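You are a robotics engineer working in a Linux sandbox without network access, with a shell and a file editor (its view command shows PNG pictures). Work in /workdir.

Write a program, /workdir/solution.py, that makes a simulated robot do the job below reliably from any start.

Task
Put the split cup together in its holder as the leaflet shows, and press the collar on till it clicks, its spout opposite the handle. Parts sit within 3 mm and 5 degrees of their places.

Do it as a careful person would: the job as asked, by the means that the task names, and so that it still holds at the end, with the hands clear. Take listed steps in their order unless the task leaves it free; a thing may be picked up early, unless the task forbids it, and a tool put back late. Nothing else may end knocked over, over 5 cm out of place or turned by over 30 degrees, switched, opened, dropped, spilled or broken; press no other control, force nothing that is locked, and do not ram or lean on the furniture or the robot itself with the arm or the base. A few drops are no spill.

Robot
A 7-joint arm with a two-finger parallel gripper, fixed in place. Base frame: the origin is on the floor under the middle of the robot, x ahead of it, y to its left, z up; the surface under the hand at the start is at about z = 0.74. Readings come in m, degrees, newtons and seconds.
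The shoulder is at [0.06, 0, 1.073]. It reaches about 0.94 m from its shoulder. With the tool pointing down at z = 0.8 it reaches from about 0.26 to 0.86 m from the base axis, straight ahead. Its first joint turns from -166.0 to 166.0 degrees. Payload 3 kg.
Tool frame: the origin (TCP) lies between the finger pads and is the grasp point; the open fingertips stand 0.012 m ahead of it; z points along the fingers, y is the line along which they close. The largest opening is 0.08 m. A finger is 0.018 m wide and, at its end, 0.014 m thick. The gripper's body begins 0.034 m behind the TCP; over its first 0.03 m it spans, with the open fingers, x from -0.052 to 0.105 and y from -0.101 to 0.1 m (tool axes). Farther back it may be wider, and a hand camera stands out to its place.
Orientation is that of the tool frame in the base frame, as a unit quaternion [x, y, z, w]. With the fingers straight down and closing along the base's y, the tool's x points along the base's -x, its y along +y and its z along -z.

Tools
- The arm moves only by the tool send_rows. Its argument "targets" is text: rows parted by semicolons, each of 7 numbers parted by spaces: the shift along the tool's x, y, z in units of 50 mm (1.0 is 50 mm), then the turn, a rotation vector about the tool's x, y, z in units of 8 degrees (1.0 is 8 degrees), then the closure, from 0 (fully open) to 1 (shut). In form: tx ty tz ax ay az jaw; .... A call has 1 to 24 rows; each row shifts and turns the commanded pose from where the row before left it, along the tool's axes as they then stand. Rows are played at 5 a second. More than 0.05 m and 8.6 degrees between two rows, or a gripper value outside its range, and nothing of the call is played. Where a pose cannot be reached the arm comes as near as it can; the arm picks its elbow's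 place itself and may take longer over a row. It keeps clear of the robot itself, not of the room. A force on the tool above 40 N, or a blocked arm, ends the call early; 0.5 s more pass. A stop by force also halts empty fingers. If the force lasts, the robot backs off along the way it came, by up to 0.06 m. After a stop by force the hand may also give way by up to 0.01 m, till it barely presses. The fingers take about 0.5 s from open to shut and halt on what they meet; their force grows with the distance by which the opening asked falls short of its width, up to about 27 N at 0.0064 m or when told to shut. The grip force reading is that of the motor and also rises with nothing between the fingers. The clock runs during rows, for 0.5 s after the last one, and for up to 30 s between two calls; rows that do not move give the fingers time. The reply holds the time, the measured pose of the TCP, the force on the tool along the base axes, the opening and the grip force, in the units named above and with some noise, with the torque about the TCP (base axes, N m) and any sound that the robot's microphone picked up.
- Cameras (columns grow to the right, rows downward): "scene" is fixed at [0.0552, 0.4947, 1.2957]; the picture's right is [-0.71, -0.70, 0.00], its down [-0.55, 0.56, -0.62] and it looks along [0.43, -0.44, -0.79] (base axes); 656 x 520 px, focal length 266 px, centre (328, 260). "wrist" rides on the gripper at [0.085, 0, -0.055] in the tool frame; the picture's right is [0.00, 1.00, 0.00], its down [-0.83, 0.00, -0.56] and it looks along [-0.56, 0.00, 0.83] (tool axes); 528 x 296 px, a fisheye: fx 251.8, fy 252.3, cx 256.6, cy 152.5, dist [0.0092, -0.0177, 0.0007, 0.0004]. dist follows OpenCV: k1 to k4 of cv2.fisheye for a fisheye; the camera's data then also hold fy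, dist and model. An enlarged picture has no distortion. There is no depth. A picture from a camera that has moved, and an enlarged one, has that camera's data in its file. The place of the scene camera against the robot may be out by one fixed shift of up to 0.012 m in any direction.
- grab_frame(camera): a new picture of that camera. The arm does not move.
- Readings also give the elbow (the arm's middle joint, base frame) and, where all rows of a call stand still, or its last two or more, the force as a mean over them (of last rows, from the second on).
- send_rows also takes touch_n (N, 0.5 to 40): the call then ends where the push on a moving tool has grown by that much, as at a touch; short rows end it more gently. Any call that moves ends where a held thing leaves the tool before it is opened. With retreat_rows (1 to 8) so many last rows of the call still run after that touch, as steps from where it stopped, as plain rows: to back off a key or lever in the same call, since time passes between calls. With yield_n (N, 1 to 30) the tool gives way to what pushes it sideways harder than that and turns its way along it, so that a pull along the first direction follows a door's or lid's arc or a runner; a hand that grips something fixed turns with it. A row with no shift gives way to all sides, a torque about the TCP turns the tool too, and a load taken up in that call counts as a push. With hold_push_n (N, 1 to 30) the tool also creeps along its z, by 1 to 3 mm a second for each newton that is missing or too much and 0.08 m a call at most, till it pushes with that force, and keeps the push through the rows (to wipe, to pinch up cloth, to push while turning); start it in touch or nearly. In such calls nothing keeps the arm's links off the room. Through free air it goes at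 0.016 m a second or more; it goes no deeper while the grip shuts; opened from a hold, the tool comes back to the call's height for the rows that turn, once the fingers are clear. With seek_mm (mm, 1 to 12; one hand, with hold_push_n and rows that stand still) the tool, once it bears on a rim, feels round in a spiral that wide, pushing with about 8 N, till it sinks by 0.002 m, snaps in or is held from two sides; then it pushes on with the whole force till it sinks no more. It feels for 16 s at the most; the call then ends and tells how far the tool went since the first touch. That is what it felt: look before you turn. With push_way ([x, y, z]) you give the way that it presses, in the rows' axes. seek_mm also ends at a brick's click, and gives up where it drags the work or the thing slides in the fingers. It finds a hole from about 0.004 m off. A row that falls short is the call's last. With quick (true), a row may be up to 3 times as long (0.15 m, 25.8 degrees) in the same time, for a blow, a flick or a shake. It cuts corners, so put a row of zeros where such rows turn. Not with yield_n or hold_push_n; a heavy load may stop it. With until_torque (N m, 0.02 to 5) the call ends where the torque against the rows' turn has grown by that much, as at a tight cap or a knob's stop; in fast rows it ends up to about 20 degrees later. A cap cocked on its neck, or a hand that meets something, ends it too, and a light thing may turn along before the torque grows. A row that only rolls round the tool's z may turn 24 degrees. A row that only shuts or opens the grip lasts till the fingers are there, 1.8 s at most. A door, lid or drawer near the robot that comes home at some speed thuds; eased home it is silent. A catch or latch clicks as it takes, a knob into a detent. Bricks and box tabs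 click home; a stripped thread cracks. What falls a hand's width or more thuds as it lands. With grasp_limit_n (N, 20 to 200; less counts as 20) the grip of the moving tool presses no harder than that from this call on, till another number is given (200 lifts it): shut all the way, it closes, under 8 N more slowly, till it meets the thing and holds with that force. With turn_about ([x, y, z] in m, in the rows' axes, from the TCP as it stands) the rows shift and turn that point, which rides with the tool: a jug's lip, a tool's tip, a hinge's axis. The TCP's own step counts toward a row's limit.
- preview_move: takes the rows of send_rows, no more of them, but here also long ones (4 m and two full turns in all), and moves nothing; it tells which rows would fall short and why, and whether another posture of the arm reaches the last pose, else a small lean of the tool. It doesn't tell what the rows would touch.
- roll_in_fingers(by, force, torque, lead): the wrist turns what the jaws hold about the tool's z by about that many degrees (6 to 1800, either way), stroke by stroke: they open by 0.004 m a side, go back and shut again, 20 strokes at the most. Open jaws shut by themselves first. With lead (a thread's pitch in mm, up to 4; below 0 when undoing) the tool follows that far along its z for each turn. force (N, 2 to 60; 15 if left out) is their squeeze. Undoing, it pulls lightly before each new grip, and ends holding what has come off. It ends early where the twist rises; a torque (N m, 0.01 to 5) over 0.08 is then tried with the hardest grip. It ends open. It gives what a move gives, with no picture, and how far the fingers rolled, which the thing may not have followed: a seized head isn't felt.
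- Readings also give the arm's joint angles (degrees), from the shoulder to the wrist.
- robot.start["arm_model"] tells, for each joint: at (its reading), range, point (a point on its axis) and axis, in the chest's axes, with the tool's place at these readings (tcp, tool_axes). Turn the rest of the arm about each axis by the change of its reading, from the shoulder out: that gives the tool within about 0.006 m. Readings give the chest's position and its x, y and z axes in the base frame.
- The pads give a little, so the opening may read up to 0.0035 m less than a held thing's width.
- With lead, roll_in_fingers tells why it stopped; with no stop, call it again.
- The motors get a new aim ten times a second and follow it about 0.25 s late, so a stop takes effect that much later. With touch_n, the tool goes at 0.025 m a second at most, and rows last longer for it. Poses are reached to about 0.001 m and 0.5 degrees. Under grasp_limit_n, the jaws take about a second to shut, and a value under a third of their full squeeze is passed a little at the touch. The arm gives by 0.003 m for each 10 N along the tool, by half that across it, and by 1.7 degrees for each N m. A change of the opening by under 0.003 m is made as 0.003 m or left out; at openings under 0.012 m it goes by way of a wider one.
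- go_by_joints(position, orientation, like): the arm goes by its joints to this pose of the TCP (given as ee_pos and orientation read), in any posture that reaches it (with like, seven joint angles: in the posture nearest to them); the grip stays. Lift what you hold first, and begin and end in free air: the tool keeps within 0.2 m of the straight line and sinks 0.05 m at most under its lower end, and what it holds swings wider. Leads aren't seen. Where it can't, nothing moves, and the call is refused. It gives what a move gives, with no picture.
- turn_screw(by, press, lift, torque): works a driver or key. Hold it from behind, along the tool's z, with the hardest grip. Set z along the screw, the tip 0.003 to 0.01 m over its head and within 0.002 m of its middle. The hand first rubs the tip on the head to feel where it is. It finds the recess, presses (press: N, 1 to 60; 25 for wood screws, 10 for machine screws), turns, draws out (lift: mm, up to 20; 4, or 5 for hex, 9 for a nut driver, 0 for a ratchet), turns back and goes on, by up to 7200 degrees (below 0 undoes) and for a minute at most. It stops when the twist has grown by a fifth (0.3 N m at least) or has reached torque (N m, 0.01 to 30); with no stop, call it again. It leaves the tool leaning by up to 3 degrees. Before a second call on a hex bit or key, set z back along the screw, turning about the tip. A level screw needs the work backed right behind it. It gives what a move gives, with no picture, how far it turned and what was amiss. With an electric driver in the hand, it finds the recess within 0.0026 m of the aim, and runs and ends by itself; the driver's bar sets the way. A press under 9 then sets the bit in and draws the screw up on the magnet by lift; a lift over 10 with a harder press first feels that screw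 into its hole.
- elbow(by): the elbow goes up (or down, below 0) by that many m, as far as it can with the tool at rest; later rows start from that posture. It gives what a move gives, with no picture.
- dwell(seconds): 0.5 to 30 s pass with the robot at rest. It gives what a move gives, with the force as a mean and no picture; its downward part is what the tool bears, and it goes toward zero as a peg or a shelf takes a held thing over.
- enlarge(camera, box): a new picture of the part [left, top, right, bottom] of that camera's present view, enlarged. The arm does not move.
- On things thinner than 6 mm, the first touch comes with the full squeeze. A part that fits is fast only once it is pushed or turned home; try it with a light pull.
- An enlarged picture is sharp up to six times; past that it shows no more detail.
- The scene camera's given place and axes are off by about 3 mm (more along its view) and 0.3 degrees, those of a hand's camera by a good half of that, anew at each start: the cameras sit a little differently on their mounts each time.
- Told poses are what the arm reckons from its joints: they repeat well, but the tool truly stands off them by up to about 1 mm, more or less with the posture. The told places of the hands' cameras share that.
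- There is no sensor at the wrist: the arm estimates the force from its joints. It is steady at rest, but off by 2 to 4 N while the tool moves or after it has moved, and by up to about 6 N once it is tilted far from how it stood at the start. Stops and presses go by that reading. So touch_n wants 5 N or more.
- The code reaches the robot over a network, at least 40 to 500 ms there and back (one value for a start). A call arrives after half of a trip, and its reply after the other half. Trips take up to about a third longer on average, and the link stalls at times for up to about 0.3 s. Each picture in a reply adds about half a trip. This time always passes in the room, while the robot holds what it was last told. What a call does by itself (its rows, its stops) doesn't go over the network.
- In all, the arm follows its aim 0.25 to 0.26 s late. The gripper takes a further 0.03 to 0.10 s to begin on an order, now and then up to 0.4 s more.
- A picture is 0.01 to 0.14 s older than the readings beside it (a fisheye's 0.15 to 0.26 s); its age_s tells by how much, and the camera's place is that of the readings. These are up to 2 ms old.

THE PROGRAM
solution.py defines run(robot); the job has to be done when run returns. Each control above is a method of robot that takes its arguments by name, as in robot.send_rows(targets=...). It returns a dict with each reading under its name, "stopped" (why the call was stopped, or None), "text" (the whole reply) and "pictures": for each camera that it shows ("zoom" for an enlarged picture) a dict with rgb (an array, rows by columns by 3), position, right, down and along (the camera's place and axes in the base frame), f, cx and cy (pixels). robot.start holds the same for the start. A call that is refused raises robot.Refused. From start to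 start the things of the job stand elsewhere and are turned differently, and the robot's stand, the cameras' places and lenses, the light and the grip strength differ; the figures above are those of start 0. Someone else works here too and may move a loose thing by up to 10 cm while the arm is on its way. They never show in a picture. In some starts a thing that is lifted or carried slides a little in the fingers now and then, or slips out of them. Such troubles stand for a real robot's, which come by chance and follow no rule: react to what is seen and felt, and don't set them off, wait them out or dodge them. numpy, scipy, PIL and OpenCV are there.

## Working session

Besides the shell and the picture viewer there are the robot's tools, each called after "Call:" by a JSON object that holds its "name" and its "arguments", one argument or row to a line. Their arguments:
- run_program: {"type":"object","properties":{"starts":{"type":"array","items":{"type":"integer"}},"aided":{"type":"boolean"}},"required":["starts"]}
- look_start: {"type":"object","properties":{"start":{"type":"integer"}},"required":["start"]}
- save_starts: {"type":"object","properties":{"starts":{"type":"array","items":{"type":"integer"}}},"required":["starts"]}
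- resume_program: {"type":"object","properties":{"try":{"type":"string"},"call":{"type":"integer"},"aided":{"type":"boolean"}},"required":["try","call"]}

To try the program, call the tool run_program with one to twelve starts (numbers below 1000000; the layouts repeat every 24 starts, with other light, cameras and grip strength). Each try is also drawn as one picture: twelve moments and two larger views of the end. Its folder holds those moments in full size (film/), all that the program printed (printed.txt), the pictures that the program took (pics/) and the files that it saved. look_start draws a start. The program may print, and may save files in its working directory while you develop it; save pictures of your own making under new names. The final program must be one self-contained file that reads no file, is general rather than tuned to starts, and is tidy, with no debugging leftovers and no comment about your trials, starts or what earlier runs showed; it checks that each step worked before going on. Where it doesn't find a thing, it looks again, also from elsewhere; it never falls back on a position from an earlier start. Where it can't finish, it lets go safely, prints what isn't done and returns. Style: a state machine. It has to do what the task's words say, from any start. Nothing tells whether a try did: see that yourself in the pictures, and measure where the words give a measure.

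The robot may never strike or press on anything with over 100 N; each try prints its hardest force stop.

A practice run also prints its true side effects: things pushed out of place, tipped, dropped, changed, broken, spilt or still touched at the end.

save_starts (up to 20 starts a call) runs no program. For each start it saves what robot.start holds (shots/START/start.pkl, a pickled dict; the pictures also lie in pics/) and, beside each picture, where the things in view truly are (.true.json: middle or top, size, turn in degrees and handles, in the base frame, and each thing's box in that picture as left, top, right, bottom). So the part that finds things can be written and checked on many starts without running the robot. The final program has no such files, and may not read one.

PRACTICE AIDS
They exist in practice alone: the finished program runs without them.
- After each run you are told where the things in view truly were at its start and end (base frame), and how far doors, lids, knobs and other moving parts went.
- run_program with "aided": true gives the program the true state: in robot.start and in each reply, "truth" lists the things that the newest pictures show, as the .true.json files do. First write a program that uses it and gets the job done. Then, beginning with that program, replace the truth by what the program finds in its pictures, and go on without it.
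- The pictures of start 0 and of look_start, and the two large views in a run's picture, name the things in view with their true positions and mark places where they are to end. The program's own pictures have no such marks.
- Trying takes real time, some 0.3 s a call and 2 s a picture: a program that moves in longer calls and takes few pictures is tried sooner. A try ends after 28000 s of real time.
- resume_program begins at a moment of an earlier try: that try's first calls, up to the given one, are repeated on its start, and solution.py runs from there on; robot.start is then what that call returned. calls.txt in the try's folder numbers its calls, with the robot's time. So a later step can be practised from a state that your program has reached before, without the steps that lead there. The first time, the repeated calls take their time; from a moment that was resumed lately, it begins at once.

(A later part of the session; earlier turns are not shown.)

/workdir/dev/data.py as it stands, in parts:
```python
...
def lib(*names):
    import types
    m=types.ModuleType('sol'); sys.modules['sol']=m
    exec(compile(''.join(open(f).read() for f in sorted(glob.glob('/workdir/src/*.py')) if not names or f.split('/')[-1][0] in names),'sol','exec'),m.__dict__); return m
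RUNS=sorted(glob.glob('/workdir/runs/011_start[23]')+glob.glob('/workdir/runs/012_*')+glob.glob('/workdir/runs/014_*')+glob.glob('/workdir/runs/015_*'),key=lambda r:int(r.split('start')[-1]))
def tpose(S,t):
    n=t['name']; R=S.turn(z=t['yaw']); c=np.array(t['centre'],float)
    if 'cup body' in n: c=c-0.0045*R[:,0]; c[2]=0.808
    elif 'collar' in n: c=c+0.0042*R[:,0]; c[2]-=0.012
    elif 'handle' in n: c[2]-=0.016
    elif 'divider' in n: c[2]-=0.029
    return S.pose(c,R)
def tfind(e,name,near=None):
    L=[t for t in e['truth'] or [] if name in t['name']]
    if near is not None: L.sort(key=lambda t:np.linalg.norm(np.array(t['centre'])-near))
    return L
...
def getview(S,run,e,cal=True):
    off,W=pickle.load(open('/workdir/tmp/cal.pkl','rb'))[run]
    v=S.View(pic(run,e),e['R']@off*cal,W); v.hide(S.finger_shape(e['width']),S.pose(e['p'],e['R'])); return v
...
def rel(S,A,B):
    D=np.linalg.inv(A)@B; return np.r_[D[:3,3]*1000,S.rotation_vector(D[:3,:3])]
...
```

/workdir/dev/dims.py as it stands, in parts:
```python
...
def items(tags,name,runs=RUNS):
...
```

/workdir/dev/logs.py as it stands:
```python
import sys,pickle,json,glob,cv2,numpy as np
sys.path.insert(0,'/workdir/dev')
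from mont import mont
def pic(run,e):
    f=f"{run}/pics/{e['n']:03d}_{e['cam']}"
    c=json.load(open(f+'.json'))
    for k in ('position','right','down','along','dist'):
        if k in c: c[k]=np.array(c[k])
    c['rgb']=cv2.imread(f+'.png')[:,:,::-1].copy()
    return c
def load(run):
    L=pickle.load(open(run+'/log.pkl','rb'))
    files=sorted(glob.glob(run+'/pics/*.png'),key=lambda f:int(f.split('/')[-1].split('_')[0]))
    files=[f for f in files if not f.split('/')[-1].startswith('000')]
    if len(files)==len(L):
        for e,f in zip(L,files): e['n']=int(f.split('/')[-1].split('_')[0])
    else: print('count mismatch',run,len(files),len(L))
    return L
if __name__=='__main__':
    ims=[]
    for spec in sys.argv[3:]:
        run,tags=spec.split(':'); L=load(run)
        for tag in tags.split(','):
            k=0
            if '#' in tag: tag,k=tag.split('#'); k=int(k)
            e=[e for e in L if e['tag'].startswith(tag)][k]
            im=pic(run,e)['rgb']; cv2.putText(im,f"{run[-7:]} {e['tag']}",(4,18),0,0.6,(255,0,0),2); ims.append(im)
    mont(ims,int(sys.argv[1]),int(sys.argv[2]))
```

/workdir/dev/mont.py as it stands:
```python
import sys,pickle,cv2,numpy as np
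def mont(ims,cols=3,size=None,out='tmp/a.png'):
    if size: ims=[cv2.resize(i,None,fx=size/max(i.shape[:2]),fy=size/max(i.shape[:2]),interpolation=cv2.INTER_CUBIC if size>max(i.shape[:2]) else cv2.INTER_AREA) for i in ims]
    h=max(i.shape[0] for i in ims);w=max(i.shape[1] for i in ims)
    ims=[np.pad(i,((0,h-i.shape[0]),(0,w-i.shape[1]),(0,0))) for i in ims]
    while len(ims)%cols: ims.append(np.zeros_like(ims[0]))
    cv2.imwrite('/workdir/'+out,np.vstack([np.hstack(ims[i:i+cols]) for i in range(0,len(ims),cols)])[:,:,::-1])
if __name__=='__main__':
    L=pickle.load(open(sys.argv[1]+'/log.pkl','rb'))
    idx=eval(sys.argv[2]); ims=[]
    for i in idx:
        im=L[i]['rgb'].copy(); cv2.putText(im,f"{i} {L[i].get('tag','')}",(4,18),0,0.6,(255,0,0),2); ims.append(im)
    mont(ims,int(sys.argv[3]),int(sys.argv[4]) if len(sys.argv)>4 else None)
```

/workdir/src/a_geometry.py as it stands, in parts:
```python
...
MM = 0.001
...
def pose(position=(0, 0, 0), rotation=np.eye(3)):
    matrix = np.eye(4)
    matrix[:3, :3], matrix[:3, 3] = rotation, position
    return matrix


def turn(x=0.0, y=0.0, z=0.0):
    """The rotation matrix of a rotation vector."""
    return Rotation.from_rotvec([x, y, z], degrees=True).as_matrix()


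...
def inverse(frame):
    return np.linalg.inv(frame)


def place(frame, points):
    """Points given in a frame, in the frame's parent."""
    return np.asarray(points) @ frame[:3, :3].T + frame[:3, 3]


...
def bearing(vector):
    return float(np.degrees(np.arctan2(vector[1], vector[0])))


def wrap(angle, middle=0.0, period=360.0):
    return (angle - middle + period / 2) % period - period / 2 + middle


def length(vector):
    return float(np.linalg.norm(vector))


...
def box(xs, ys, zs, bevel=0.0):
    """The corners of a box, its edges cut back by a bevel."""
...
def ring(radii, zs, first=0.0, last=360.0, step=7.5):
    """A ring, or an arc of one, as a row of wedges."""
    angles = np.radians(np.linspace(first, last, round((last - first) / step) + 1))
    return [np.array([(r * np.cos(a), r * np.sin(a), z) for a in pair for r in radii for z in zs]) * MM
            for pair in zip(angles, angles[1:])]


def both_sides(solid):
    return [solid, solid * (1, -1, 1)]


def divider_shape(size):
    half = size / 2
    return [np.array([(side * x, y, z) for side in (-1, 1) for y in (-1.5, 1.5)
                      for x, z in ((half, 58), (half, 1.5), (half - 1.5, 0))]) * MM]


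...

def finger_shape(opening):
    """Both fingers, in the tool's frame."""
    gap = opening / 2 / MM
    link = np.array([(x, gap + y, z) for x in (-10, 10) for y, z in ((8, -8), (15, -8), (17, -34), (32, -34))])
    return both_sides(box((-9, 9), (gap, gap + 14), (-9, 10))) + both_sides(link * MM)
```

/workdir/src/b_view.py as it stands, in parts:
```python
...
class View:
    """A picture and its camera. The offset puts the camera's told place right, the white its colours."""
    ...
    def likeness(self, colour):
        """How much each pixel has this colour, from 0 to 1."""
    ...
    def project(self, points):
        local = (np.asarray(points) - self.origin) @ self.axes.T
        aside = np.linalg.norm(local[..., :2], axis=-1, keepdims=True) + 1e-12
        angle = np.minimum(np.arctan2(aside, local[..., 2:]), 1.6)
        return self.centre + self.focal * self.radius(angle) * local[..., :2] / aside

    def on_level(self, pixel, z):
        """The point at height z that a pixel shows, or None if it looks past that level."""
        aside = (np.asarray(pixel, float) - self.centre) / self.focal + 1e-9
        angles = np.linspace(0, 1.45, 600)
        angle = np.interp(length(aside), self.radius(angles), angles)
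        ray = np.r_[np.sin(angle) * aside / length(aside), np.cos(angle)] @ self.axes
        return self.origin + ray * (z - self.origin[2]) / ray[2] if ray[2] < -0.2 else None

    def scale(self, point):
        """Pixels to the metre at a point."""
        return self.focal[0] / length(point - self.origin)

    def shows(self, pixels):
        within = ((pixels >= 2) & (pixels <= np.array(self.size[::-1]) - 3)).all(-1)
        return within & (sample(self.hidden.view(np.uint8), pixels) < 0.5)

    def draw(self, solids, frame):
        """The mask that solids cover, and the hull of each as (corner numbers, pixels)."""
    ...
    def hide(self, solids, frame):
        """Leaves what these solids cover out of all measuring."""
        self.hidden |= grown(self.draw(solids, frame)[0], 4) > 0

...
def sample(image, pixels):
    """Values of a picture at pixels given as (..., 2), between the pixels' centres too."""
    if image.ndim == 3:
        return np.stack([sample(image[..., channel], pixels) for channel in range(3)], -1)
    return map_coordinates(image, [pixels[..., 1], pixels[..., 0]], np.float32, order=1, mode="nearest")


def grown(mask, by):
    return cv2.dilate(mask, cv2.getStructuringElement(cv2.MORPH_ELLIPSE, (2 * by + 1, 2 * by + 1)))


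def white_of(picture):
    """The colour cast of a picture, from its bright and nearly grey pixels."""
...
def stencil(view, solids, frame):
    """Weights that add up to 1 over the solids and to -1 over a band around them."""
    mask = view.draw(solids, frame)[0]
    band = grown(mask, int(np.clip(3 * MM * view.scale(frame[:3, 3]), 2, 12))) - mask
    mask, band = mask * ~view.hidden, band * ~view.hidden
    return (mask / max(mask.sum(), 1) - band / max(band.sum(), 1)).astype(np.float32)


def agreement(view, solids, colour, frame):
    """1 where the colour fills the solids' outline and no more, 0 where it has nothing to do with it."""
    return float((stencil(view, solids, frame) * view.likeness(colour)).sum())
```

View /workdir/tmp/a.png

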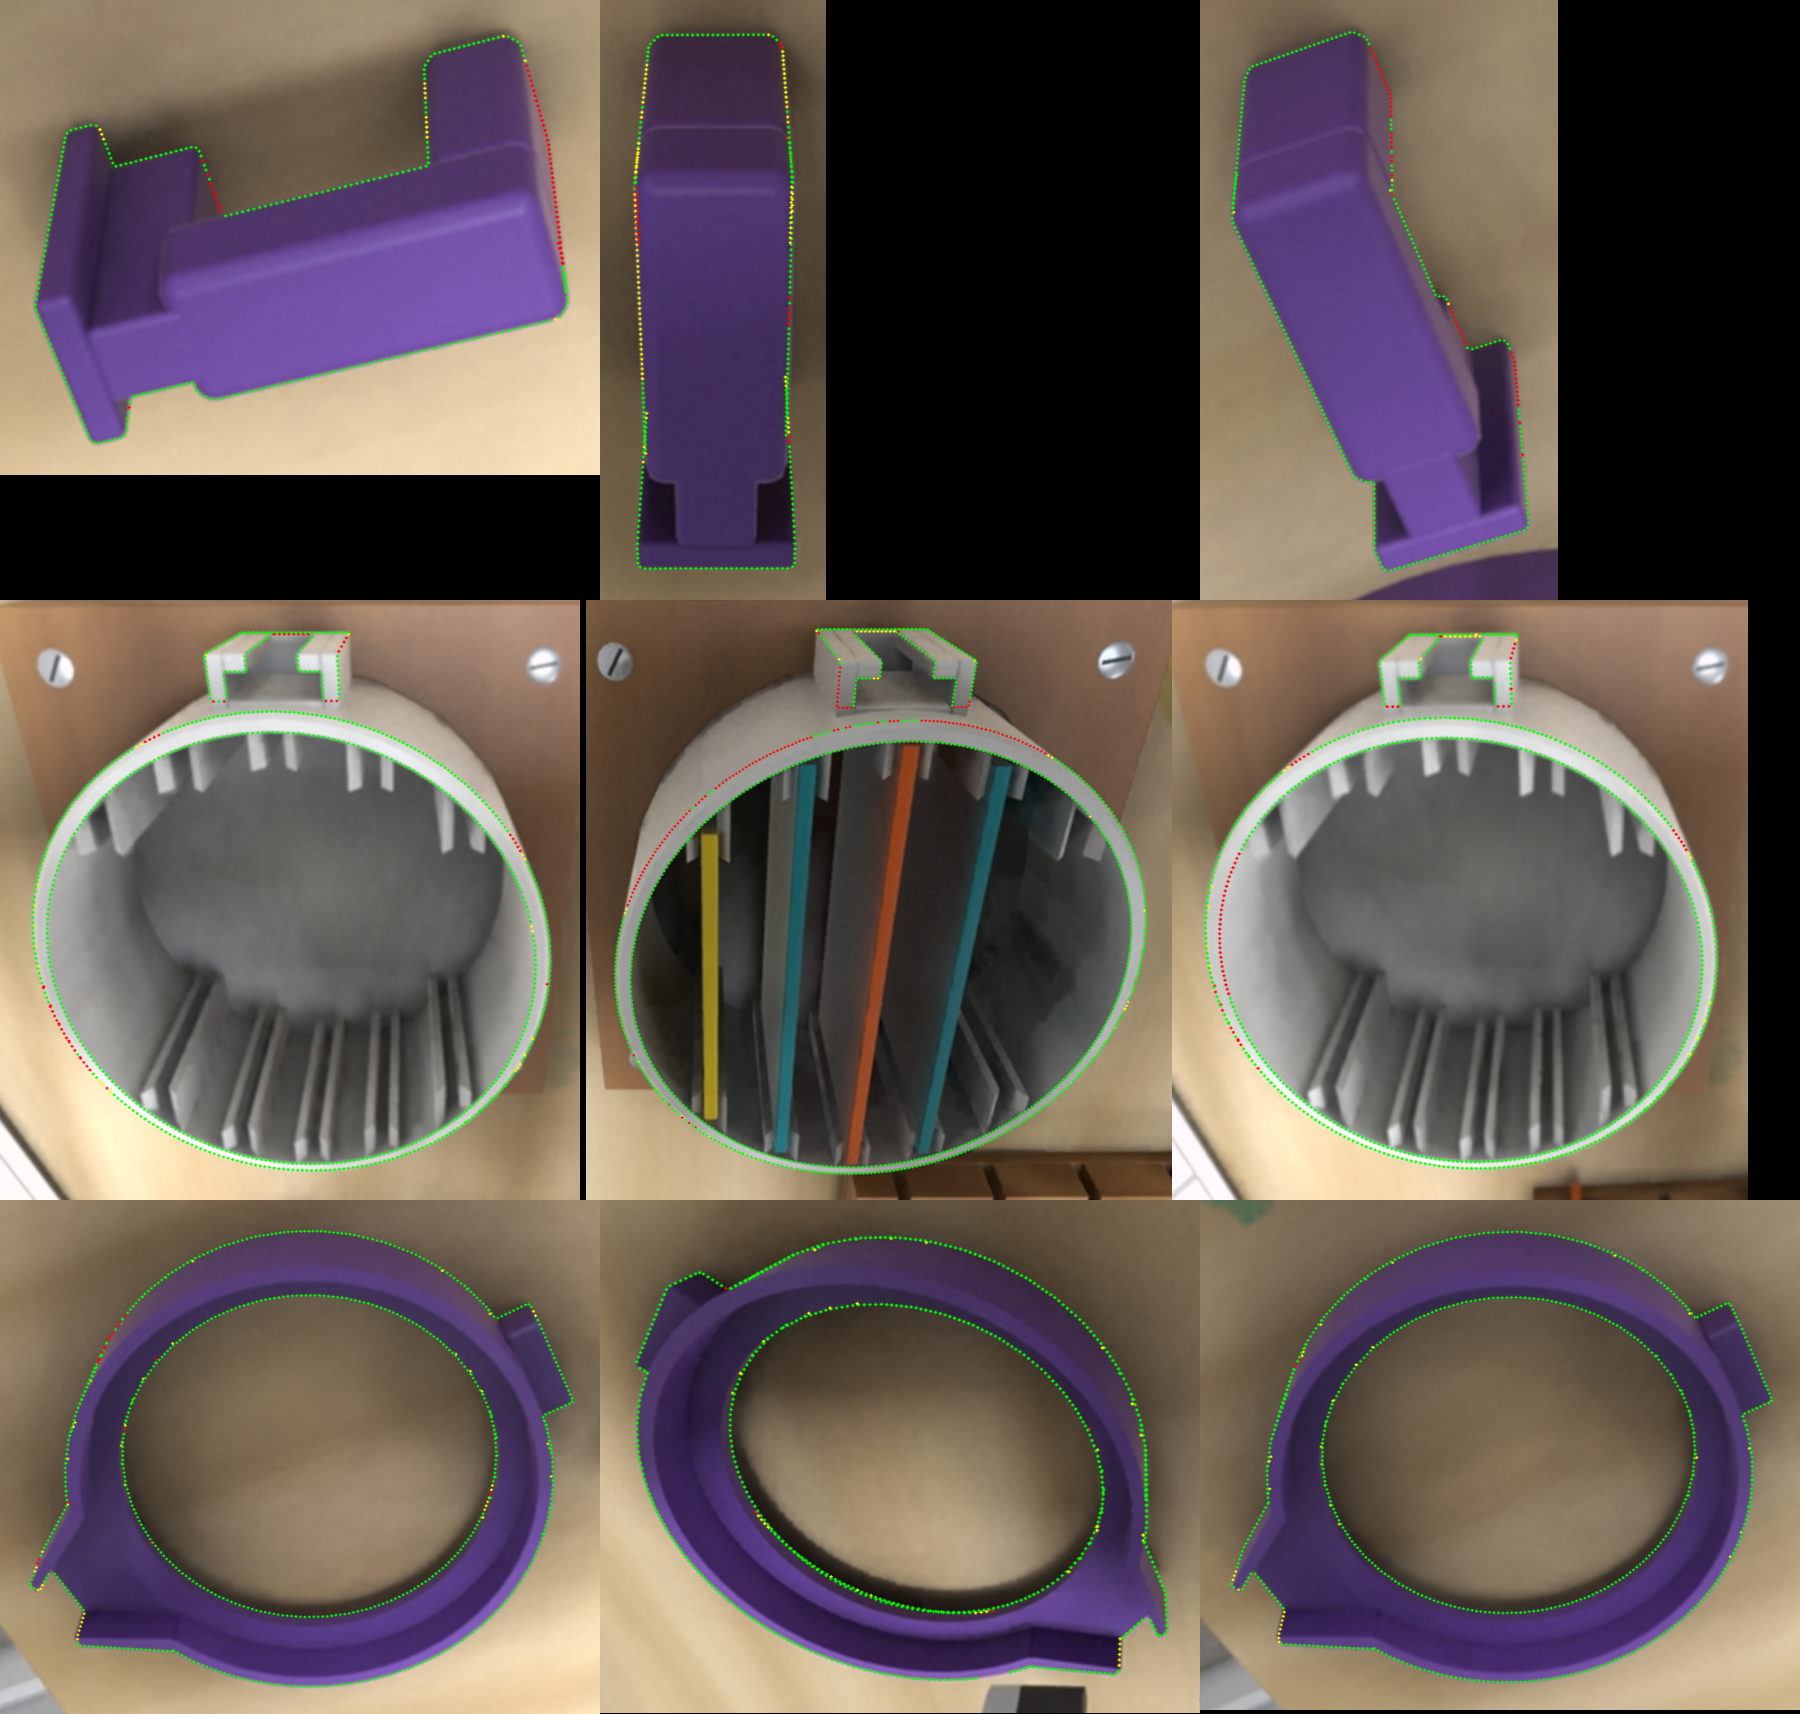

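```bash
cd /workdir && python3 - <<'E'
s=open('src/a_geometry.py').read()
i=s.index('def divider_shape'); j=s.index('def finger_shape')
s=s[:i]+'''def prism(outline, zs):
    return np.array([(x, y, z) for x, y in outline for z in zs]) * MM


def divider_shape(size, lowest=0):
    return [box((-size / 2, size / 2), (-1.5, 1.5), (lowest, 58))]


# A part's frame lies in the middle of its foot; x runs the way that the cup's x does when it is fitted.
HANDLE_SHAPE = [box((-23, -19.5), (-8, 8), (0, 32), 0.45), box((-20.5, -10.5), (-3.9, 3.9), (2, 32), 0.4),
                box((-12, 22.5), (-6.8, 6.8), (21.3, 32), 1.15), box((13, 22.5), (-6.8, 6.8), (0.3, 30), 1.15)]
COLLAR_SHAPE = (ring((53.75, 56.75), (0, 23.7), -157.5, 157.5) + ring((53.75, 56.75), (0, 11.5), 157.5, 202.5)
                + ring((46, 55), (7.9, 11.5)) + [box((55, 64), (-11.4, 11.4), (0, 11.5), 0.5)]
                + both_sides(prism([(-50.3, 21.2), (-51.7, 23.6), (-71, 8.2), (-72.4, 10.6)], (8, 23.7)))
                + [prism([(-50.3, 21.2), (-50.3, -21.2), (-71.9, 9), (-71.9, -9)], (9, 11.5))])

# The cup's frame lies in the middle of its rim, x toward the handle's slot.
CUP_BODY = [np.vstack(ring((53,), (-50, 0)))]
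CUP_RIM = [np.vstack(pair) for pair in zip(ring((50, 52.2), (0,), step=5), ring((53.15,), (-1,), step=5))]
SLOT_BLOCK = [box((52, 61), (-11.5, 11.5), (-44.5, -8.5))]
SLOT_FACES = (both_sides(box((53.5, 61), (8.55, 11.5), (-8.5,))) + both_sides(box((58.25, 61), (4.55, 8.55), (-8.5,)))
              + both_sides(box((61,), (4.55, 11.5), (-44.5, -8.5))) + [box((61,), (-11.5, 11.5), (-44.5, -41.5))])


'''+s[j:]
open('src/a_geometry.py','w').write(s)
E
python3 tmp/t1.py | cut -c1-3,50-200 | awk '{print}' | sed 's/.*sup/sup/' | tail -23
cat > tmp/t3.py <<'E'
import sys; sys.path.insert(0,'dev')
from data import *
S=lib(); ims=[]
for run in RUNS:
    L=load(run); s=run[-2:]
    es=[e for e in L if e['tag']=='done handle']
    if not es: continue
    e=es[0]; v=getview(S,run,e); t=tfind(e,'handle')
    if not t or abs(t[0]['centre'][2]-.782)>.002: continue
    C=tpose(S,tfind(e,'cup body')[0]); H=tpose(S,t[0]); side=S.place(S.inverse(C),v.origin)[0]
    H2,s2=S.fit([v],S.HANDLE_SHAPE[2:],S.PURPLE,H,(2,2,.5,1,1,2)); v.hide(S.HANDLE_SHAPE,H2)
    e0=[e for e in L if e['tag'].startswith('done short')][-1]; C0,s0=S.fit([getview(S,run,e0)],S.CUP_RIM+S.SLOT_FACES,None,C,(2,2,1,.1,.1,2))
    C2,s1=S.fit([v],S.CUP_RIM,None,C0,(2,2,1,.1,.1,.01))
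    print(s,round(side,2),'truth',rel(S,C,H),'seen',rel(S,C2,H2),round(s1,2),round(s2,2),'cup',rel(S,C,C0)[[0,1,2,5]],rel(S,C0,C2)[:3])
E
python3 tmp/t3.py
```

```text
sup [0.89 0.87 0.95] off [-2.82  2.1   2.48] z [2.6  2.5  2.37] res 0.12000000000000001 cuperr [1.91 0.58] 0.18
sup [0.88 0.89 0.93] off [0.13 0.98 0.07] z [ 0.42  0.1  -0.32] res 0.38 cuperr [-0.02 -0.14] 0.16
sup [0.88 0.87 0.85] off [ 0.56 -0.89 -2.09] z [-1.9  -2.21 -2.15] res 0.19 cuperr [ 0.56 -1.38] 0.16
sup [0.86 0.94 0.87] off [ 0.32 -0.72 -0.61] z [-0.4  -0.71 -0.72] res 0.21000000000000002 cuperr [ 1.12 -1.53] 0.16
sup [0.83 0.9  0.92] off [ 1.13 -0.34  0.05] z [ 0.17 -0.07  0.05] res 0.12000000000000001 cuperr [ 0.24 -0.89] 0.16
sup [0.89 0.88 0.95] off [ 0.64 -0.4   3.9 ] z [2.99 4.4  4.3 ] res 0.9 cuperr [-0.17 -0.33] 0.16
sup [0.91 0.95 0.94] off [1.6  0.89 1.1 ] z [1.3  1.05 0.94] res 0.2 cuperr [0.   1.04] 0.16
sup [0.89 0.89 0.94] off [-0.98 -1.08 -0.19] z [-0.1  -0.01 -0.46] res 0.27 cuperr [0.64 0.56] 0.17
sup [0.83 0.91 0.95] off [ 0.93 -0.54 -0.48] z [-0.39 -0.37 -0.67] res 0.25999999999999995 cuperr [-1.59  0.31] 0.15
sup [0.91 0.93 0.93] off [ 2.33 -0.8  -2.39] z [-2.26 -2.6  -2.35] res 0.19 cuperr [-0.07 -0.4 ] 0.15
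sup [0.9  0.92 0.96] off [ 0.85 -0.13 -1.19] z [-1.27 -1.28 -1.02] res 0.17 cuperr [-0.01  0.35] 0.15
sup [0.88 0.86 0.91] off [-0.01 -0.93  1.95] z [1.78 2.   2.08] res 0.17 cuperr [0.18 0.29] 0.15
sup [0.92 0.93 0.93] off [ 2.66 -0.84 -5.14] z [-5.04 -5.26 -5.12] res 0.12000000000000001 cuperr [ 0.15 -0.06] 0.15
sup [0.96 0.99 0.95] off [-0.16 -1.57  0.77] z [0.48 0.63 1.18] res 0.42000000000000004 cuperr [-0.32 -0.15] 0.15
sup [0.83 0.91 0.95] off [-0.34 -0.65  1.56] z [1.49 1.62 1.57] res 0.21000000000000002 cuperr [ 0.76 -0.02] 0.15
sup [0.8  0.81 0.88] off [-0.76  0.28  2.53] z [2.36 2.71 2.54] res 0.18000000000000002 cuperr [-0.16 -0.56] 0.16
sup [0.96 0.95 0.98] off [ 1.09 -1.23 -1.39] z [-1.43 -1.52 -1.23] res 0.15 cuperr [ 0.48 -0.36] 0.16
sup [0.9  0.92 0.95] off [-0.61 -0.09 -3.88] z [-3.78 -3.98 -3.87] res 0.11 cuperr [0.01 0.09] 0.16
sup [0.81 0.84 0.91] off [ 1.56 -1.11 -1.09] z [-1.17 -1.17 -0.93] res 0.17 cuperr [-0.57  0.61] 0.16
sup [0.87 0.84 0.9 ] off [-0.8  -0.82  0.46] z [0.71 0.43 0.23] res 0.25999999999999995 cuperr [ 1.48 -0.31] 0.15
sup [0.81 0.86 0.92] off [-2.61 -0.68 -0.64] z [-0.65 -0.88 -0.37] res 0.27 cuperr [-0.35  0.56] 0.15
sup [0.89 0.87 0.91] off [ 0.76  1.13 -0.19] z [ 0.22 -0.22 -0.59] res 0.42000000000000004 cuperr [-1.54 -0.05] 0.15
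sup [0.89 0.85 0.93] off [ 3.92  1.56 -3.05] z [-3.12 -3.15 -2.89] res 0.22 cuperr [-0.43  1.28] 0.15
t2 -0.01 truth [ 77.33  -0.56 -42.     0.     0.     0.  ] seen [ 77.61   3.63 -42.45   1.07   0.77   2.91] 0.99 0.62 cup [ 0.2  -0.39  0.25 -2.9 ] [-0.75  0.73  0.1 ]
t5 0.16 truth [ 77.51  -0.27 -42.     0.     0.    -0.  ] seen [ 77.17   0.86 -41.53  -0.46  -0.13   1.44] 0.96 0.87 cup [-0.1  -0.92 -0.03 -0.96] [ 0.44  0.35 -0.03]
t6 0.16 truth [ 77.33   0.71 -42.     0.     0.     0.  ] seen [ 76.72   1.23 -42.44   0.78  -0.43   0.24] 0.98 0.75 cup [-0.56 -0.24  0.18 -0.22] [0.   0.23 1.12]
t7 0.16 truth [ 77.33   0.71 -42.     0.     0.     0.  ] seen [ 77.39   0.44 -40.97  -0.07   0.2    1.43] 0.96 0.83 cup [ 0.6   0.78 -0.17 -0.11] [-0.9   0.11 -0.46]
t8 0.16 truth [ 76.5   0.  -42.    0.    0.    0. ] seen [ 77.22   0.19 -41.54  -0.56  -0.1    1.4 ] 0.96 0.87 cup [-1.7   1.14  1.12 -0.39] [ 0.83 -0.21 -1.13]
t9 -0.01 truth [ 77.33   0.71 -42.     0.     0.     0.  ] seen [ 78.24   0.06 -41.72  -0.33   0.2   -0.04] 1.0 0.95 cup [-1.58 -0.83 -0.3  -0.03] [ 1.1  -0.22 -0.01]
10 0.16 truth [ 77.51  -0.27 -42.     0.     0.    -0.  ] seen [ 77.27   1.02 -41.2    0.69   0.48   0.39] 0.96 0.76 cup [-0.4  -0.71 -0.22 -0.98] [-0.04  0.38 -0.33]
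11 0.16 truth [ 77.33   0.71 -42.     0.     0.     0.  ] seen [ 77.24   0.54 -41.41  -0.4   -0.25   1.09] 0.91 0.86 cup [-0.58  0.43 -0.39  0.08] [ 0.5  -0.05  0.06]
12 0.16 truth [ 77.5   0.  -42.    0.    0.    0. ] seen [ 77.12   0.74 -41.42   0.48   0.2   -0.06] 0.94 0.72 cup [ 0.02 -0.27 -0.35 -0.06] [-0.14  0.34  0.06]
14 0.16 truth [ 76.62   0.   -42.     0.     0.     0.  ] seen [ 77.14   0.   -41.41   0.4    0.02  -0.15] 0.99 0.83 cup [-0.   -0.06  0.17  0.12] [-0.38 -0.36 -0.07]
15 0.16 truth [ 78.04   0.   -42.     0.     0.     0.  ] seen [ 77.06  -0.06 -41.79  -0.1   -0.34   0.88] 0.98 0.93 cup [ 2.02  0.4  -0.25  0.05] [-0.58  0.06  0.65]
16 -0.01 truth [ 76.5   0.  -42.    0.    0.    0. ] seen [ 77.53   1.14 -41.78   1.25   1.     0.4 ] 0.99 0.95 cup [ 0.46 -0.08 -0.16 -0.27] [-0.23  0.34 -0.38]
17 -0.01 truth [ 77.33  -0.71 -42.     0.     0.     0.  ] seen [ 77.92  -0.29 -41.84   0.     0.34   0.05] 1.0 0.63 cup [ 0.42 -0.45  0.15 -0.26] [-0.01 -0.06 -0.37]
18 0.16 truth [ 76.62   0.   -42.     0.     0.     0.  ] seen [ 77.17  -0.08 -41.37  -0.44   0.05   0.73] 0.97 0.88 cup [-1.44 -0.71  0.06  0.22] [ 0.84  0.04 -0.36]
19 0.16 truth [ 76.62   0.   -42.     0.     0.     0.  ] seen [ 76.96  -0.54 -41.63  -0.7    0.04   0.61] 0.97 0.8 cup [-0.65 -0.05 -0.03 -0.07] [-0.12 -0.    0.3 ]
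20 0.16 truth [ 76.5   0.  -42.    0.    0.    0. ] seen [ 77.34   0.52 -41.2    0.1    0.1    0.69] 0.94 0.94 cup [ 0.97 -0.44 -0.36 -0.34] [-0.48  0.55 -0.04]
21 0.16 truth [ 76.62   0.   -42.     0.     0.     0.  ] seen [ 76.91  -0.51 -41.98  -0.66  -0.24   1.14] 0.97 0.8 cup [-0.4   0.25  0.13 -0.24] [-0.24 -0.24  0.39]
22 0.16 truth [ 77.33   0.71 -42.     0.     0.     0.  ] seen [ 77.18   0.27 -41.4    0.46   0.3   -0.17] 0.94 0.74 cup [-1.06 -0.59 -0.52 -0.21] [-0.13  0.26  0.26]
23 0.16 truth [ 76.5  -1.  -42.    0.    0.    0. ] seen [ 77.01  -0.3  -41.9    0.7   -0.15  -0.61] 0.98 0.73 cup [-2.12  0.7   0.09  0.15] [0.78 0.08 0.34]
```

```bash
cd /workdir
cat > src/c_find.py <<'E'


# ---------------------------------------------------------------- finding the cup

TABLE_Z = 0.74
RIM_Z = TABLE_Z + 0.068
HOLDER_Z = TABLE_Z + 0.018


def spot_cup(view):
    """The middle of a grey disc of the cup's size in a brown holder, or None."""
    cell = 0.004
    xs, ys = np.meshgrid(np.arange(-0.9, 1.0, cell), np.arange(-0.95, 0.95, cell))
    radii = np.hypot(*np.meshgrid(*[np.arange(-18, 19) * cell] * 2))
    disc, band = radii < 0.050, (radii > 0.057) & (radii < 0.067)

    def mean_over(area, colour, z):
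        pixels = view.project(np.dstack([xs, ys, np.full_like(xs, z)]))
        level = sample(view.likeness(colour), pixels) * view.shows(pixels)
        return cv2.filter2D(level, -1, area / area.sum())

    rim = mean_over(disc, GREY, RIM_Z) - mean_over(band, GREY, RIM_Z)
    score = rim * np.minimum(mean_over(band, BROWN, HOLDER_Z) / 0.3, 1)
    best = np.unravel_index(np.argmax(score), score.shape)
    return np.array([xs[best], ys[best], RIM_Z]) if score[best] > 0.3 else None


def fit_rim(view, cup, reach=4.0, rise=1.0):
    """The cup's pose with its place measured anew, and how much of the rim bears that out."""
    return fit([view], CUP_RIM, None, cup, (reach, reach, rise, 0.1, 0.1, 0.01), reach)


def spot_slot(views, middle):
    """The cup's yaw, roughly: the side on which something grey stands out from its body."""
    clear = [(view, grown(view.draw(CUP_BODY, pose(middle))[0], 3) == 0) for view in views]

    def greyness(yaw):
        masks = [(view, free & (view.draw(SLOT_BLOCK, pose(middle, turn(z=yaw)))[0] > 0)) for view, free in clear]
        return sum((view.likeness(GREY)[mask] - 0.6).sum() for view, mask in masks)

    return max(range(0, 360, 3), key=greyness)


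def fit_slot(view, cup, doubt):
    """The cup's pose with its yaw measured on the handle's slot, and how much of the slot bears that out."""
    trials = [fit([view], SLOT_FACES, None, cup @ pose(rotation=turn(z=yaw)), (0.1, 0.05, 0.1, 0.01, 0.01, 2), 1.0)
              for yaw in np.arange(-doubt, doubt + 0.1, 1.0)]
    turned, support = max(trials, key=lambda trial: trial[1])
    return pose(cup[:3, 3], turn(z=bearing(turned[:3, 0]))), support


# ---------------------------------------------------------------- finding loose parts

@dataclass
class Rest:
    """A way for a part to stand: what shows of it, how it is turned, and the height it stands on."""
    name: str
    shape: list
    rotation: np.ndarray
    level: float
    period: int = 360

    def at(self, spot, yaw):
        """The part's pose when the middle of what shows of it lies over a spot."""
        rotation = turn(z=yaw) @ self.rotation
        corners = np.vstack(self.shape) @ rotation.T
        middle = rotation @ middle_of(self.shape)
        return pose([spot[0] - middle[0], spot[1] - middle[1], self.level - corners[:, 2].min()], rotation)

    def spread(self):
        """How far (mm, degrees) a rough pose may be off along and about the part's axes."""
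        upright = abs(self.rotation[2])
        return np.r_[5 - 4.4 * upright, 0.3 + 7.7 * upright]


@dataclass
class Sighting:
    rest: Rest
    pose: np.ndarray
    score: float

    @property
    def middle(self):
        return place(self.pose, middle_of(self.rest.shape))


def middle_of(solids):
    corners = np.vstack(solids)
    return (corners.min(0) + corners.max(0)) / 2


def patches(view, colour, least_area):
    """The middles (pixels) of the patches of a colour that aren't printed on white paper."""
    count, labels, stats, middles = cv2.connectedComponentsWithStats(np.uint8(view.likeness(colour) > 0.5))
    for label in range(1, count):
        spot = view.on_level(middles[label], TABLE_Z + 0.02)
        if spot is None or stats[label, cv2.CC_STAT_AREA] < least_area * view.scale(spot) ** 2:
            continue
        mask = np.uint8(labels == label)
        around = (grown(mask, 6) > grown(mask, 3)) & ~view.hidden
        if around.any() and view.likeness(GREY)[around].mean() < 0.6:
            yield middles[label]


def match(view, colour, rest, pixel):
    """Poses near a pixel in which a part fits the colour there, the best first."""
    height = place(rest.at((0, 0), 0), middle_of(rest.shape))[2]
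    spot = view.on_level(pixel, height)
    if spot is None:
        return []
    slack = int(0.035 * view.scale(spot))
    level = np.pad(view.likeness(colour), slack)
    found = []
    for yaw in range(0, rest.period, 10):
        weights = stencil(view, rest.shape, rest.at(spot, yaw))
        left, top, wide, high = cv2.boundingRect(np.uint8(weights != 0))
        if not wide:
            continue
        scores = cv2.matchTemplate(level[top:top + high + 2 * slack, left:left + wide + 2 * slack],
                                   weights[top:top + high, left:left + wide], cv2.TM_CCORR)
        _, score, _, where = cv2.minMaxLoc(scores)
        there = view.on_level(pixel + np.array(where) - slack, height)
        if there is not None:
            found.append(Sighting(rest, rest.at(there, yaw), score))
    return sorted(found, key=lambda sighting: -sighting.score)


def refined(view, colour, sighting):
    """A sighting fitted to a picture, scored by its colour and its outline alike."""
    rest = sighting.rest
    frame, support = fit([view], rest.shape, colour, sighting.pose, rest.spread())
    return Sighting(rest, frame, (support + agreement(view, rest.shape, colour, frame)) / 2)
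E
cat > tmp/t4.py <<'E'
import sys; sys.path.insert(0,'dev')
from data import *
import time
S=lib(); ims=[]
for run in RUNS:
    L=load(run); s=run[-2:]; out=[]
    F=tpose(S,tfind([e for e in L if e['tag']=='cup'][0],'cup body')[0]); t0=time.time()
    for e in [dict(n=0,cam='scene'),dict(n=0,cam='wrist')]+[e for e in L if e['tag'] in('survey','scene')]:
        P=pic(run,e); v=S.View(P,white=S.white_of(P)); c=S.spot_cup(v); out.append('-' if c is None else '%.0f'%(1000*S.length(c-F[:3,3])))
    t1=time.time()
    vs=[getview(S,run,e) for e in L if e['tag']=='cup']; G,_=S.fit_rim(vs[2],F); y=S.spot_slot(vs,G[:3,3]); G=S.pose(G[:3,3],S.turn(z=y)); G2,sp=S.fit_slot(vs[2],G,6); ty=S.bearing(F[:3,0])
    t2=time.time(); ys=[]
    for e in L:
        if e['tag'].startswith(('done long','done med','done short')):
            v=getview(S,run,e); G,_=S.fit_rim(v,G2,2); G3,s3=S.fit_slot(v,G,2); ys.append('%.2f(%.1f)'%(S.wrap(S.bearing(G3[:3,0])-ty),s3))
    print(s,out,round(t1-t0,1),'slot',S.wrap(y-ty).__round__(),round(S.wrap(S.bearing(G2[:3,0])-ty),2),round(sp,2),round(t2-t1,1),*ys)
E
python3 tmp/t4.py
```

```text
t1 ['1', '11', '8', '8', '1'] 1.1 slot 0 -0.11 0.84 0.2 -0.05(0.9) -0.28(0.9) -0.26(0.8) 0.05(0.9) -0.21(0.8)
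t2 ['2', '6', '5', '5', '2'] 1.2 slot 0 4.58 0.31 0.3 6.03(0.5) 7.24(0.5) 2.47(0.3) 5.16(0.4) 4.44(0.3)
t3 ['2', '47', '4', '7', '5'] 1.2 slot 0 2.65 0.34 0.2 6.44(0.4) 4.13(0.3) 0.50(0.2) 5.29(0.4) 0.11(0.3)
t4 ['8', '1', '5', '5', '8'] 1.2 slot 0 0.12 0.78 0.2 0.08(0.8) 0.15(0.8) 0.01(0.8) 0.11(0.8) 0.06(0.8)
t5 ['6', '-', '2', '5', '6'] 1.2 slot 0 0.01 0.94 0.2 -0.04(0.9) 0.01(0.9) -0.05(0.9) 0.11(0.9) 0.04(0.9)
t6 ['4', '42', '6', '2', '4'] 1.2 slot 0 -0.2 0.9 0.2 -0.19(0.9) -0.15(0.9) -0.15(0.8) -0.02(0.9) -0.21(0.9)
t7 ['10', '3', '3', '3', '10'] 1.2 slot 0 -0.04 0.89 0.2 0.05(0.9) 0.07(0.8) -0.05(0.9) -0.02(0.9) -0.12(0.9)
t8 ['6', '-', '3', '3', '6'] 1.2 slot 0 -0.17 0.94 0.2 -0.06(0.9) -0.10(0.9) -0.20(0.9) -0.14(0.9) -0.39(0.9)
t9 ['9', '3', '3', '3', '9'] 1.2 slot 0 0.06 0.88 0.2 0.07(0.9) 0.03(0.9) 0.08(0.9) 0.16(0.9) -0.03(0.9)
10 ['3', '3', '11', '3', '10'] 1.2 slot 0 0.08 0.87 0.2 0.02(0.8) 0.29(0.9) 0.13(0.8) 0.01(0.9) 0.01(0.8)
11 ['9', '5', '5', '5', '9'] 1.2 slot 0 0.05 0.92 0.2 0.17(0.9) 0.19(0.8) 0.14(0.9) 0.24(0.9) 0.08(0.9)
12 ['3', '7', '2', '2', '3'] 1.2 slot 0 -0.2 0.88 0.2 -0.23(0.9) -0.01(0.8) -0.06(0.9) 0.01(0.9) -0.06(0.9)
13 ['5', '5', '8', '7', '3'] 1.1 slot 0 0.12 0.94 0.2 0.21(0.9) 0.01(0.9) 0.15(0.9) 0.05(0.9) 0.05(0.9)
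14 ['2', '2', '5', '2', '2'] 1.2 slot 0 0.11 0.94 0.2 0.15(0.9) 0.39(0.9) 0.06(0.9) 0.26(0.9) 0.12(0.9)
15 ['13', '2', '2', '2', '13'] 1.3 slot 0 -0.15 0.92 0.2 0.05(0.9) 0.12(0.9) 0.06(0.9) 0.29(0.9) 0.06(0.9)
16 ['1', '12', '5', '5', '1'] 1.2 slot 0 -0.27 0.87 0.2 -0.43(0.9) -0.42(0.9) -0.31(0.9) -0.10(0.9) -0.26(0.9)
17 ['4', '1', '1', '5', '4'] 1.2 slot 0 -0.07 0.88 0.2 -0.01(0.8) -0.37(0.9) -0.32(0.8) -0.15(0.9) -0.26(0.9)
18 ['13', '7', '9', '9', '13'] 1.2 slot 0 -0.13 0.9 0.2 0.06(0.9) 0.06(0.9) 0.19(0.9) 0.32(0.9) 0.22(1.0)
19 ['8', '4', '2', '2', '4'] 1.2 slot 0 -0.15 0.9 0.2 -0.18(0.9) 0.10(0.9) -0.04(0.9) 0.03(0.9) -0.06(0.9)
20 ['6', '-', '5', '5', '-'] 1.2 slot 0 -0.16 0.88 0.2 -0.24(0.9) -0.19(0.9) -0.25(0.9) -0.21(0.9) -0.35(0.9)
21 ['3', '9', '7', '7', '3'] 1.1 slot 0 -0.23 0.83 0.2 -0.20(0.8) -0.13(0.8) -0.22(0.8) -0.17(0.8) -0.24(0.9)
22 ['8', '5', '2', '2', '8'] 1.1 slot 0 -0.3 0.88 0.2 -0.19(0.9) -0.25(0.9) -0.04(0.9) -0.21(0.9)
23 ['4', '5', '1', '3', '3'] 1.1 slot 0 -0.01 0.9 0.2 0.24(0.9) -0.03(0.9) 0.07(0.9) 0.23(0.9) 0.15(0.9)
```

```bash
cd /workdir && cat > tmp/t5.py <<'E'
import sys; sys.path.insert(0,'dev')
from data import *
import time
S=lib(); ims=[]; T=S.TABLE_Z; I=np.eye(3)
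def drests(L): return [S.Rest('upright',S.divider_shape(L,16),I,T+.022,180),S.Rest('flat',S.divider_shape(L),S.turn(x=90),T,180)]
P={'long':(S.RED,drests(99),1.5e-4),'medium':(S.TEAL,drests(92),1.5e-4),'short':(S.YELLOW,drests(69),1.2e-4),
 'handle':(S.PURPLE,[S.Rest('upright',S.HANDLE_SHAPE,I,T),S.Rest('left',S.HANDLE_SHAPE,S.turn(x=90),T),S.Rest('right',S.HANDLE_SHAPE,S.turn(x=-90),T),S.Rest('over',S.HANDLE_SHAPE,S.turn(x=180),T)],3e-4),
 'collar':(S.PURPLE,[S.Rest('upright',S.COLLAR_SHAPE,I,T),S.Rest('over',S.COLLAR_SHAPE,S.turn(x=180),T)],1e-3)}
def show(name,e,sg):
    t=tfind(e,name,sg.middle); 
    if not t: return '?'
    F=tpose(S,t[0]); r=rel(S,F,sg.pose); return '%s %.2f d%.0f y%.0f'%(sg.rest.name[:2],sg.score,np.hypot(*(sg.pose[:2,3]-F[:2,3]))*1000,S.wrap(S.bearing(sg.pose[:3,0])-t[0]['yaw'],0,sg.rest.period))
if __name__=='__main__':
  for run in RUNS[::2]:
    L=load(run); e=[e for e in L if e['tag']=='survey'][-1]; v=getview(S,run,e); out=[]; t0=time.time()
    for name,(col,rests,area) in P.items():
        o=[]
        for px in S.patches(v,col,area):
            m=S.match(v,col,rests[0],px)
            if m: o.append(show(name,e,m[0])[3:])
        out.append(name[:2]+': '+', '.join(o))
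    print(run[-2:],round(time.time()-t0,1),' | '.join(out))
  for run in RUNS[::2]:
    L=load(run); out=[]; t0=time.time()
    for name in ('handle','collar'):
        col,rests,area=P[name]; e=[e for e in L if e['tag']=='look '+name and e['cam']=='zoom'][-1]; v=getview(S,run,e)
        px=min(S.patches(v,col,area),key=lambda p:np.linalg.norm(p-264))
        ms=[S.refined(v,col,m) for r in rests for m in S.match(v,col,r,px)[:3]]; ms.sort(key=lambda m:-m.score)
        other=[m for m in ms if S.length(rel(S,m.pose,ms[0].pose)[3:])>10]
        out+=[show(name,e,ms[0]),'('+show(name,e,other[0])+')']
    print(run[-2:],round(time.time()-t0,1),*out)
E
python3 tmp/t5.py
```

```text
t1 0.3 lo: 0.73 d1 y-1 | me: 0.40 d7 y-1, 0.53 d3 y-1 | sh: 0.81 d2 y-1, 0.84 d2 y-1 | ha: 0.76 d2 y-2, 0.54 d216 y178 | co: 0.79 d2 y-4
t3 0.3 lo: 0.45 d1 y2 | me: 0.84 d1 y2, 0.65 d6 y-8 | sh: 0.70 d2 y2, 0.64 d5 y2 | ha: 0.82 d1 y2, 0.55 d255 y-68 | co: 0.80 d2 y-3
t5 0.3 lo: 0.81 d4 y0 | me: 0.34 d3 y0, 0.50 d3 y0 | sh: 0.79 d2 y0, 0.83 d2 y0 | ha: 0.79 d2 y3, 0.53 d218 y-167 | co: 0.83 d2 y-4
t7 0.3 lo: 0.71 d4 y0 | me: 0.37 d7 y0, 0.39 d5 y-10 | sh: 0.73 d4 y0, 0.82 d1 y0 | ha: 0.81 d0 y-4, 0.53 d205 y156 | co: 0.83 d1 y-1
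t9 0.3 lo: 0.78 d4 y0 | me: 0.28 d8 y0, 0.26 d6 y-10 | sh: 0.74 d2 y0, 0.76 d3 y0 | ha: 0.78 d1 y-1, 0.54 d277 y149 | co: 0.83 d2 y-4
11 0.2 lo: 0.65 d2 y0 | me: 0.84 d2 y0, 0.78 d2 y0 | sh: 0.82 d3 y0, 0.83 d3 y0 | ha: 0.78 d1 y3, 0.53 d179 y43 | co: 0.80 d1 y-5
13 0.2 lo: 0.58 d4 y-5 | me: 0.23 d6 y-5 | sh: 0.48 d14 y5, 0.65 d3 y5 | ha: 0.76 d2 y1, 0.54 d156 y-9 | co: 0.82 d1 y2
15 0.2 lo: 0.48 d2 y8 | me: 0.84 d3 y-2, 0.60 d3 y8 | sh: 0.66 d3 y-12, 0.58 d2 y-2 | ha: 0.53 d301 y91, 0.50 d4 y171 | co: 0.84 d1 y-1
17 0.3 lo: 0.66 d1 y-4 | me: 0.77 d1 y-4, 0.76 d3 y-4 | sh: 0.73 d0 y-4, 0.85 d2 y-4 | ha: 0.51 d256 y-16, 0.59 d1 y-6 | co: 0.83 d2 y4
19 0.2 lo: 0.47 d3 y-6 | me: 0.81 d2 y4, 0.65 d4 y-6 | sh: 0.68 d5 y-6, 0.61 d5 y4 | ha: 0.75 d1 y0, 0.51 d205 y130 | co: 0.82 d1 y3
21 0.2 lo: 0.58 d20 y-37 | me: 0.74 d1 y3, 0.69 d4 y-7 | sh: 0.74 d2 y3, 0.65 d9 y3 | ha: 0.78 d3 y3, 0.53 d292 y-77 | co: 0.77 d2 y-180
23 0.2 lo: 0.46 d4 y1 | me: 0.84 d2 y1, 0.61 d6 y11 | sh: 0.68 d5 y-9, 0.60 d4 y1 | ha: 0.77 d2 y-6, 0.54 d235 y74 | co: 0.81 d1 y-179
t1 2.8 up 0.89 d1 y0 (up 0.55 d3 y175) up 0.96 d2 y-0 (up 0.82 d2 y-16)
t3 2.8 up 0.97 d1 y0 (ov 0.61 d1 y0) up 0.81 d1 y167 (up 0.79 d1 y-173)
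t5 2.8 up 0.91 d2 y1 (up 0.61 d2 y179) up 0.97 d1 y-0 (up 0.86 d1 y16)
t7 2.6 up 0.98 d1 y-0 (up 0.58 d3 y-177) up 0.96 d1 y0 (up 0.86 d1 y-11)
t9 2.7 up 0.96 d2 y0 (up 0.58 d2 y179) up 0.97 d2 y-0 (up 0.85 d2 y16)
11 2.6 up 0.93 d0 y-0 (up 0.55 d1 y-176) up 0.95 d1 y-0 (up 0.80 d1 y-16)
13 2.7 up 0.98 d1 y1 (up 0.59 d1 y-178) up 0.97 d1 y0 (up 0.85 d1 y12)
15 2.6 up 0.88 d1 y0 (up 0.59 d2 y176) up 0.97 d1 y1 (up 0.85 d0 y18)
17 2.5 up 0.86 d1 y0 (up 0.52 d2 y179) up 0.97 d1 y1 (up 0.81 d1 y173)
19 2.6 up 0.89 d1 y0 (up 0.53 d1 y-179) up 0.97 d1 y0 (up 0.84 d1 y-17)
21 2.7 up 0.85 d1 y0 (ov 0.67 d1 y0) up 0.82 d1 y179 (up 0.82 d1 y-170)
23 2.7 up 0.98 d1 y-0 (up 0.59 d2 y-176) up 0.95 d1 y0 (up 0.81 d1 y-167)
```

```bash
cd /workdir && cat > tmp/t6.py <<'E'
import sys; sys.path.insert(0,'dev')
from data import *
S=lib(); ims=[]
for run in [r for r in RUNS if r[-2:] in('t9','13','t7','21')]:
    L=load(run); e=[e for e in L if e['tag']=='survey'][-1]; v=getview(S,run,e)
    u=v.project(np.mean([t['centre'] for t in tfind(e,'divider')],0)).astype(int); sl=np.s_[max(u[1]-70,0):u[1]+70,u[0]-70:u[0]+70]
    m=np.zeros_like(v.rgb)
    for c,k in((S.RED,(255,0,0)),(S.TEAL,(0,255,255)),(S.YELLOW,(255,255,0)),(S.BROWN,(90,60,30)),(S.PURPLE,(160,0,255))): m+=v.likeness(c)[...,None]*k
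    ims+=[np.clip(v.rgb[sl]*1.3,0,255).astype(np.uint8),np.clip(m[sl],0,255).astype(np.uint8)]
    t=tfind(e,'medium')[0]; print(S.sample(v.hsv,v.project(np.array([t['centre']])+[0,0,.012])))
mont(ims,4,420)
E
python3 tmp/t6.py
```

```text
[[178.95   0.38   0.46]]
[[182.97   0.44   0.44]]
[[171.97   0.28   0.36]]
[[181.     0.6    0.37]]
```

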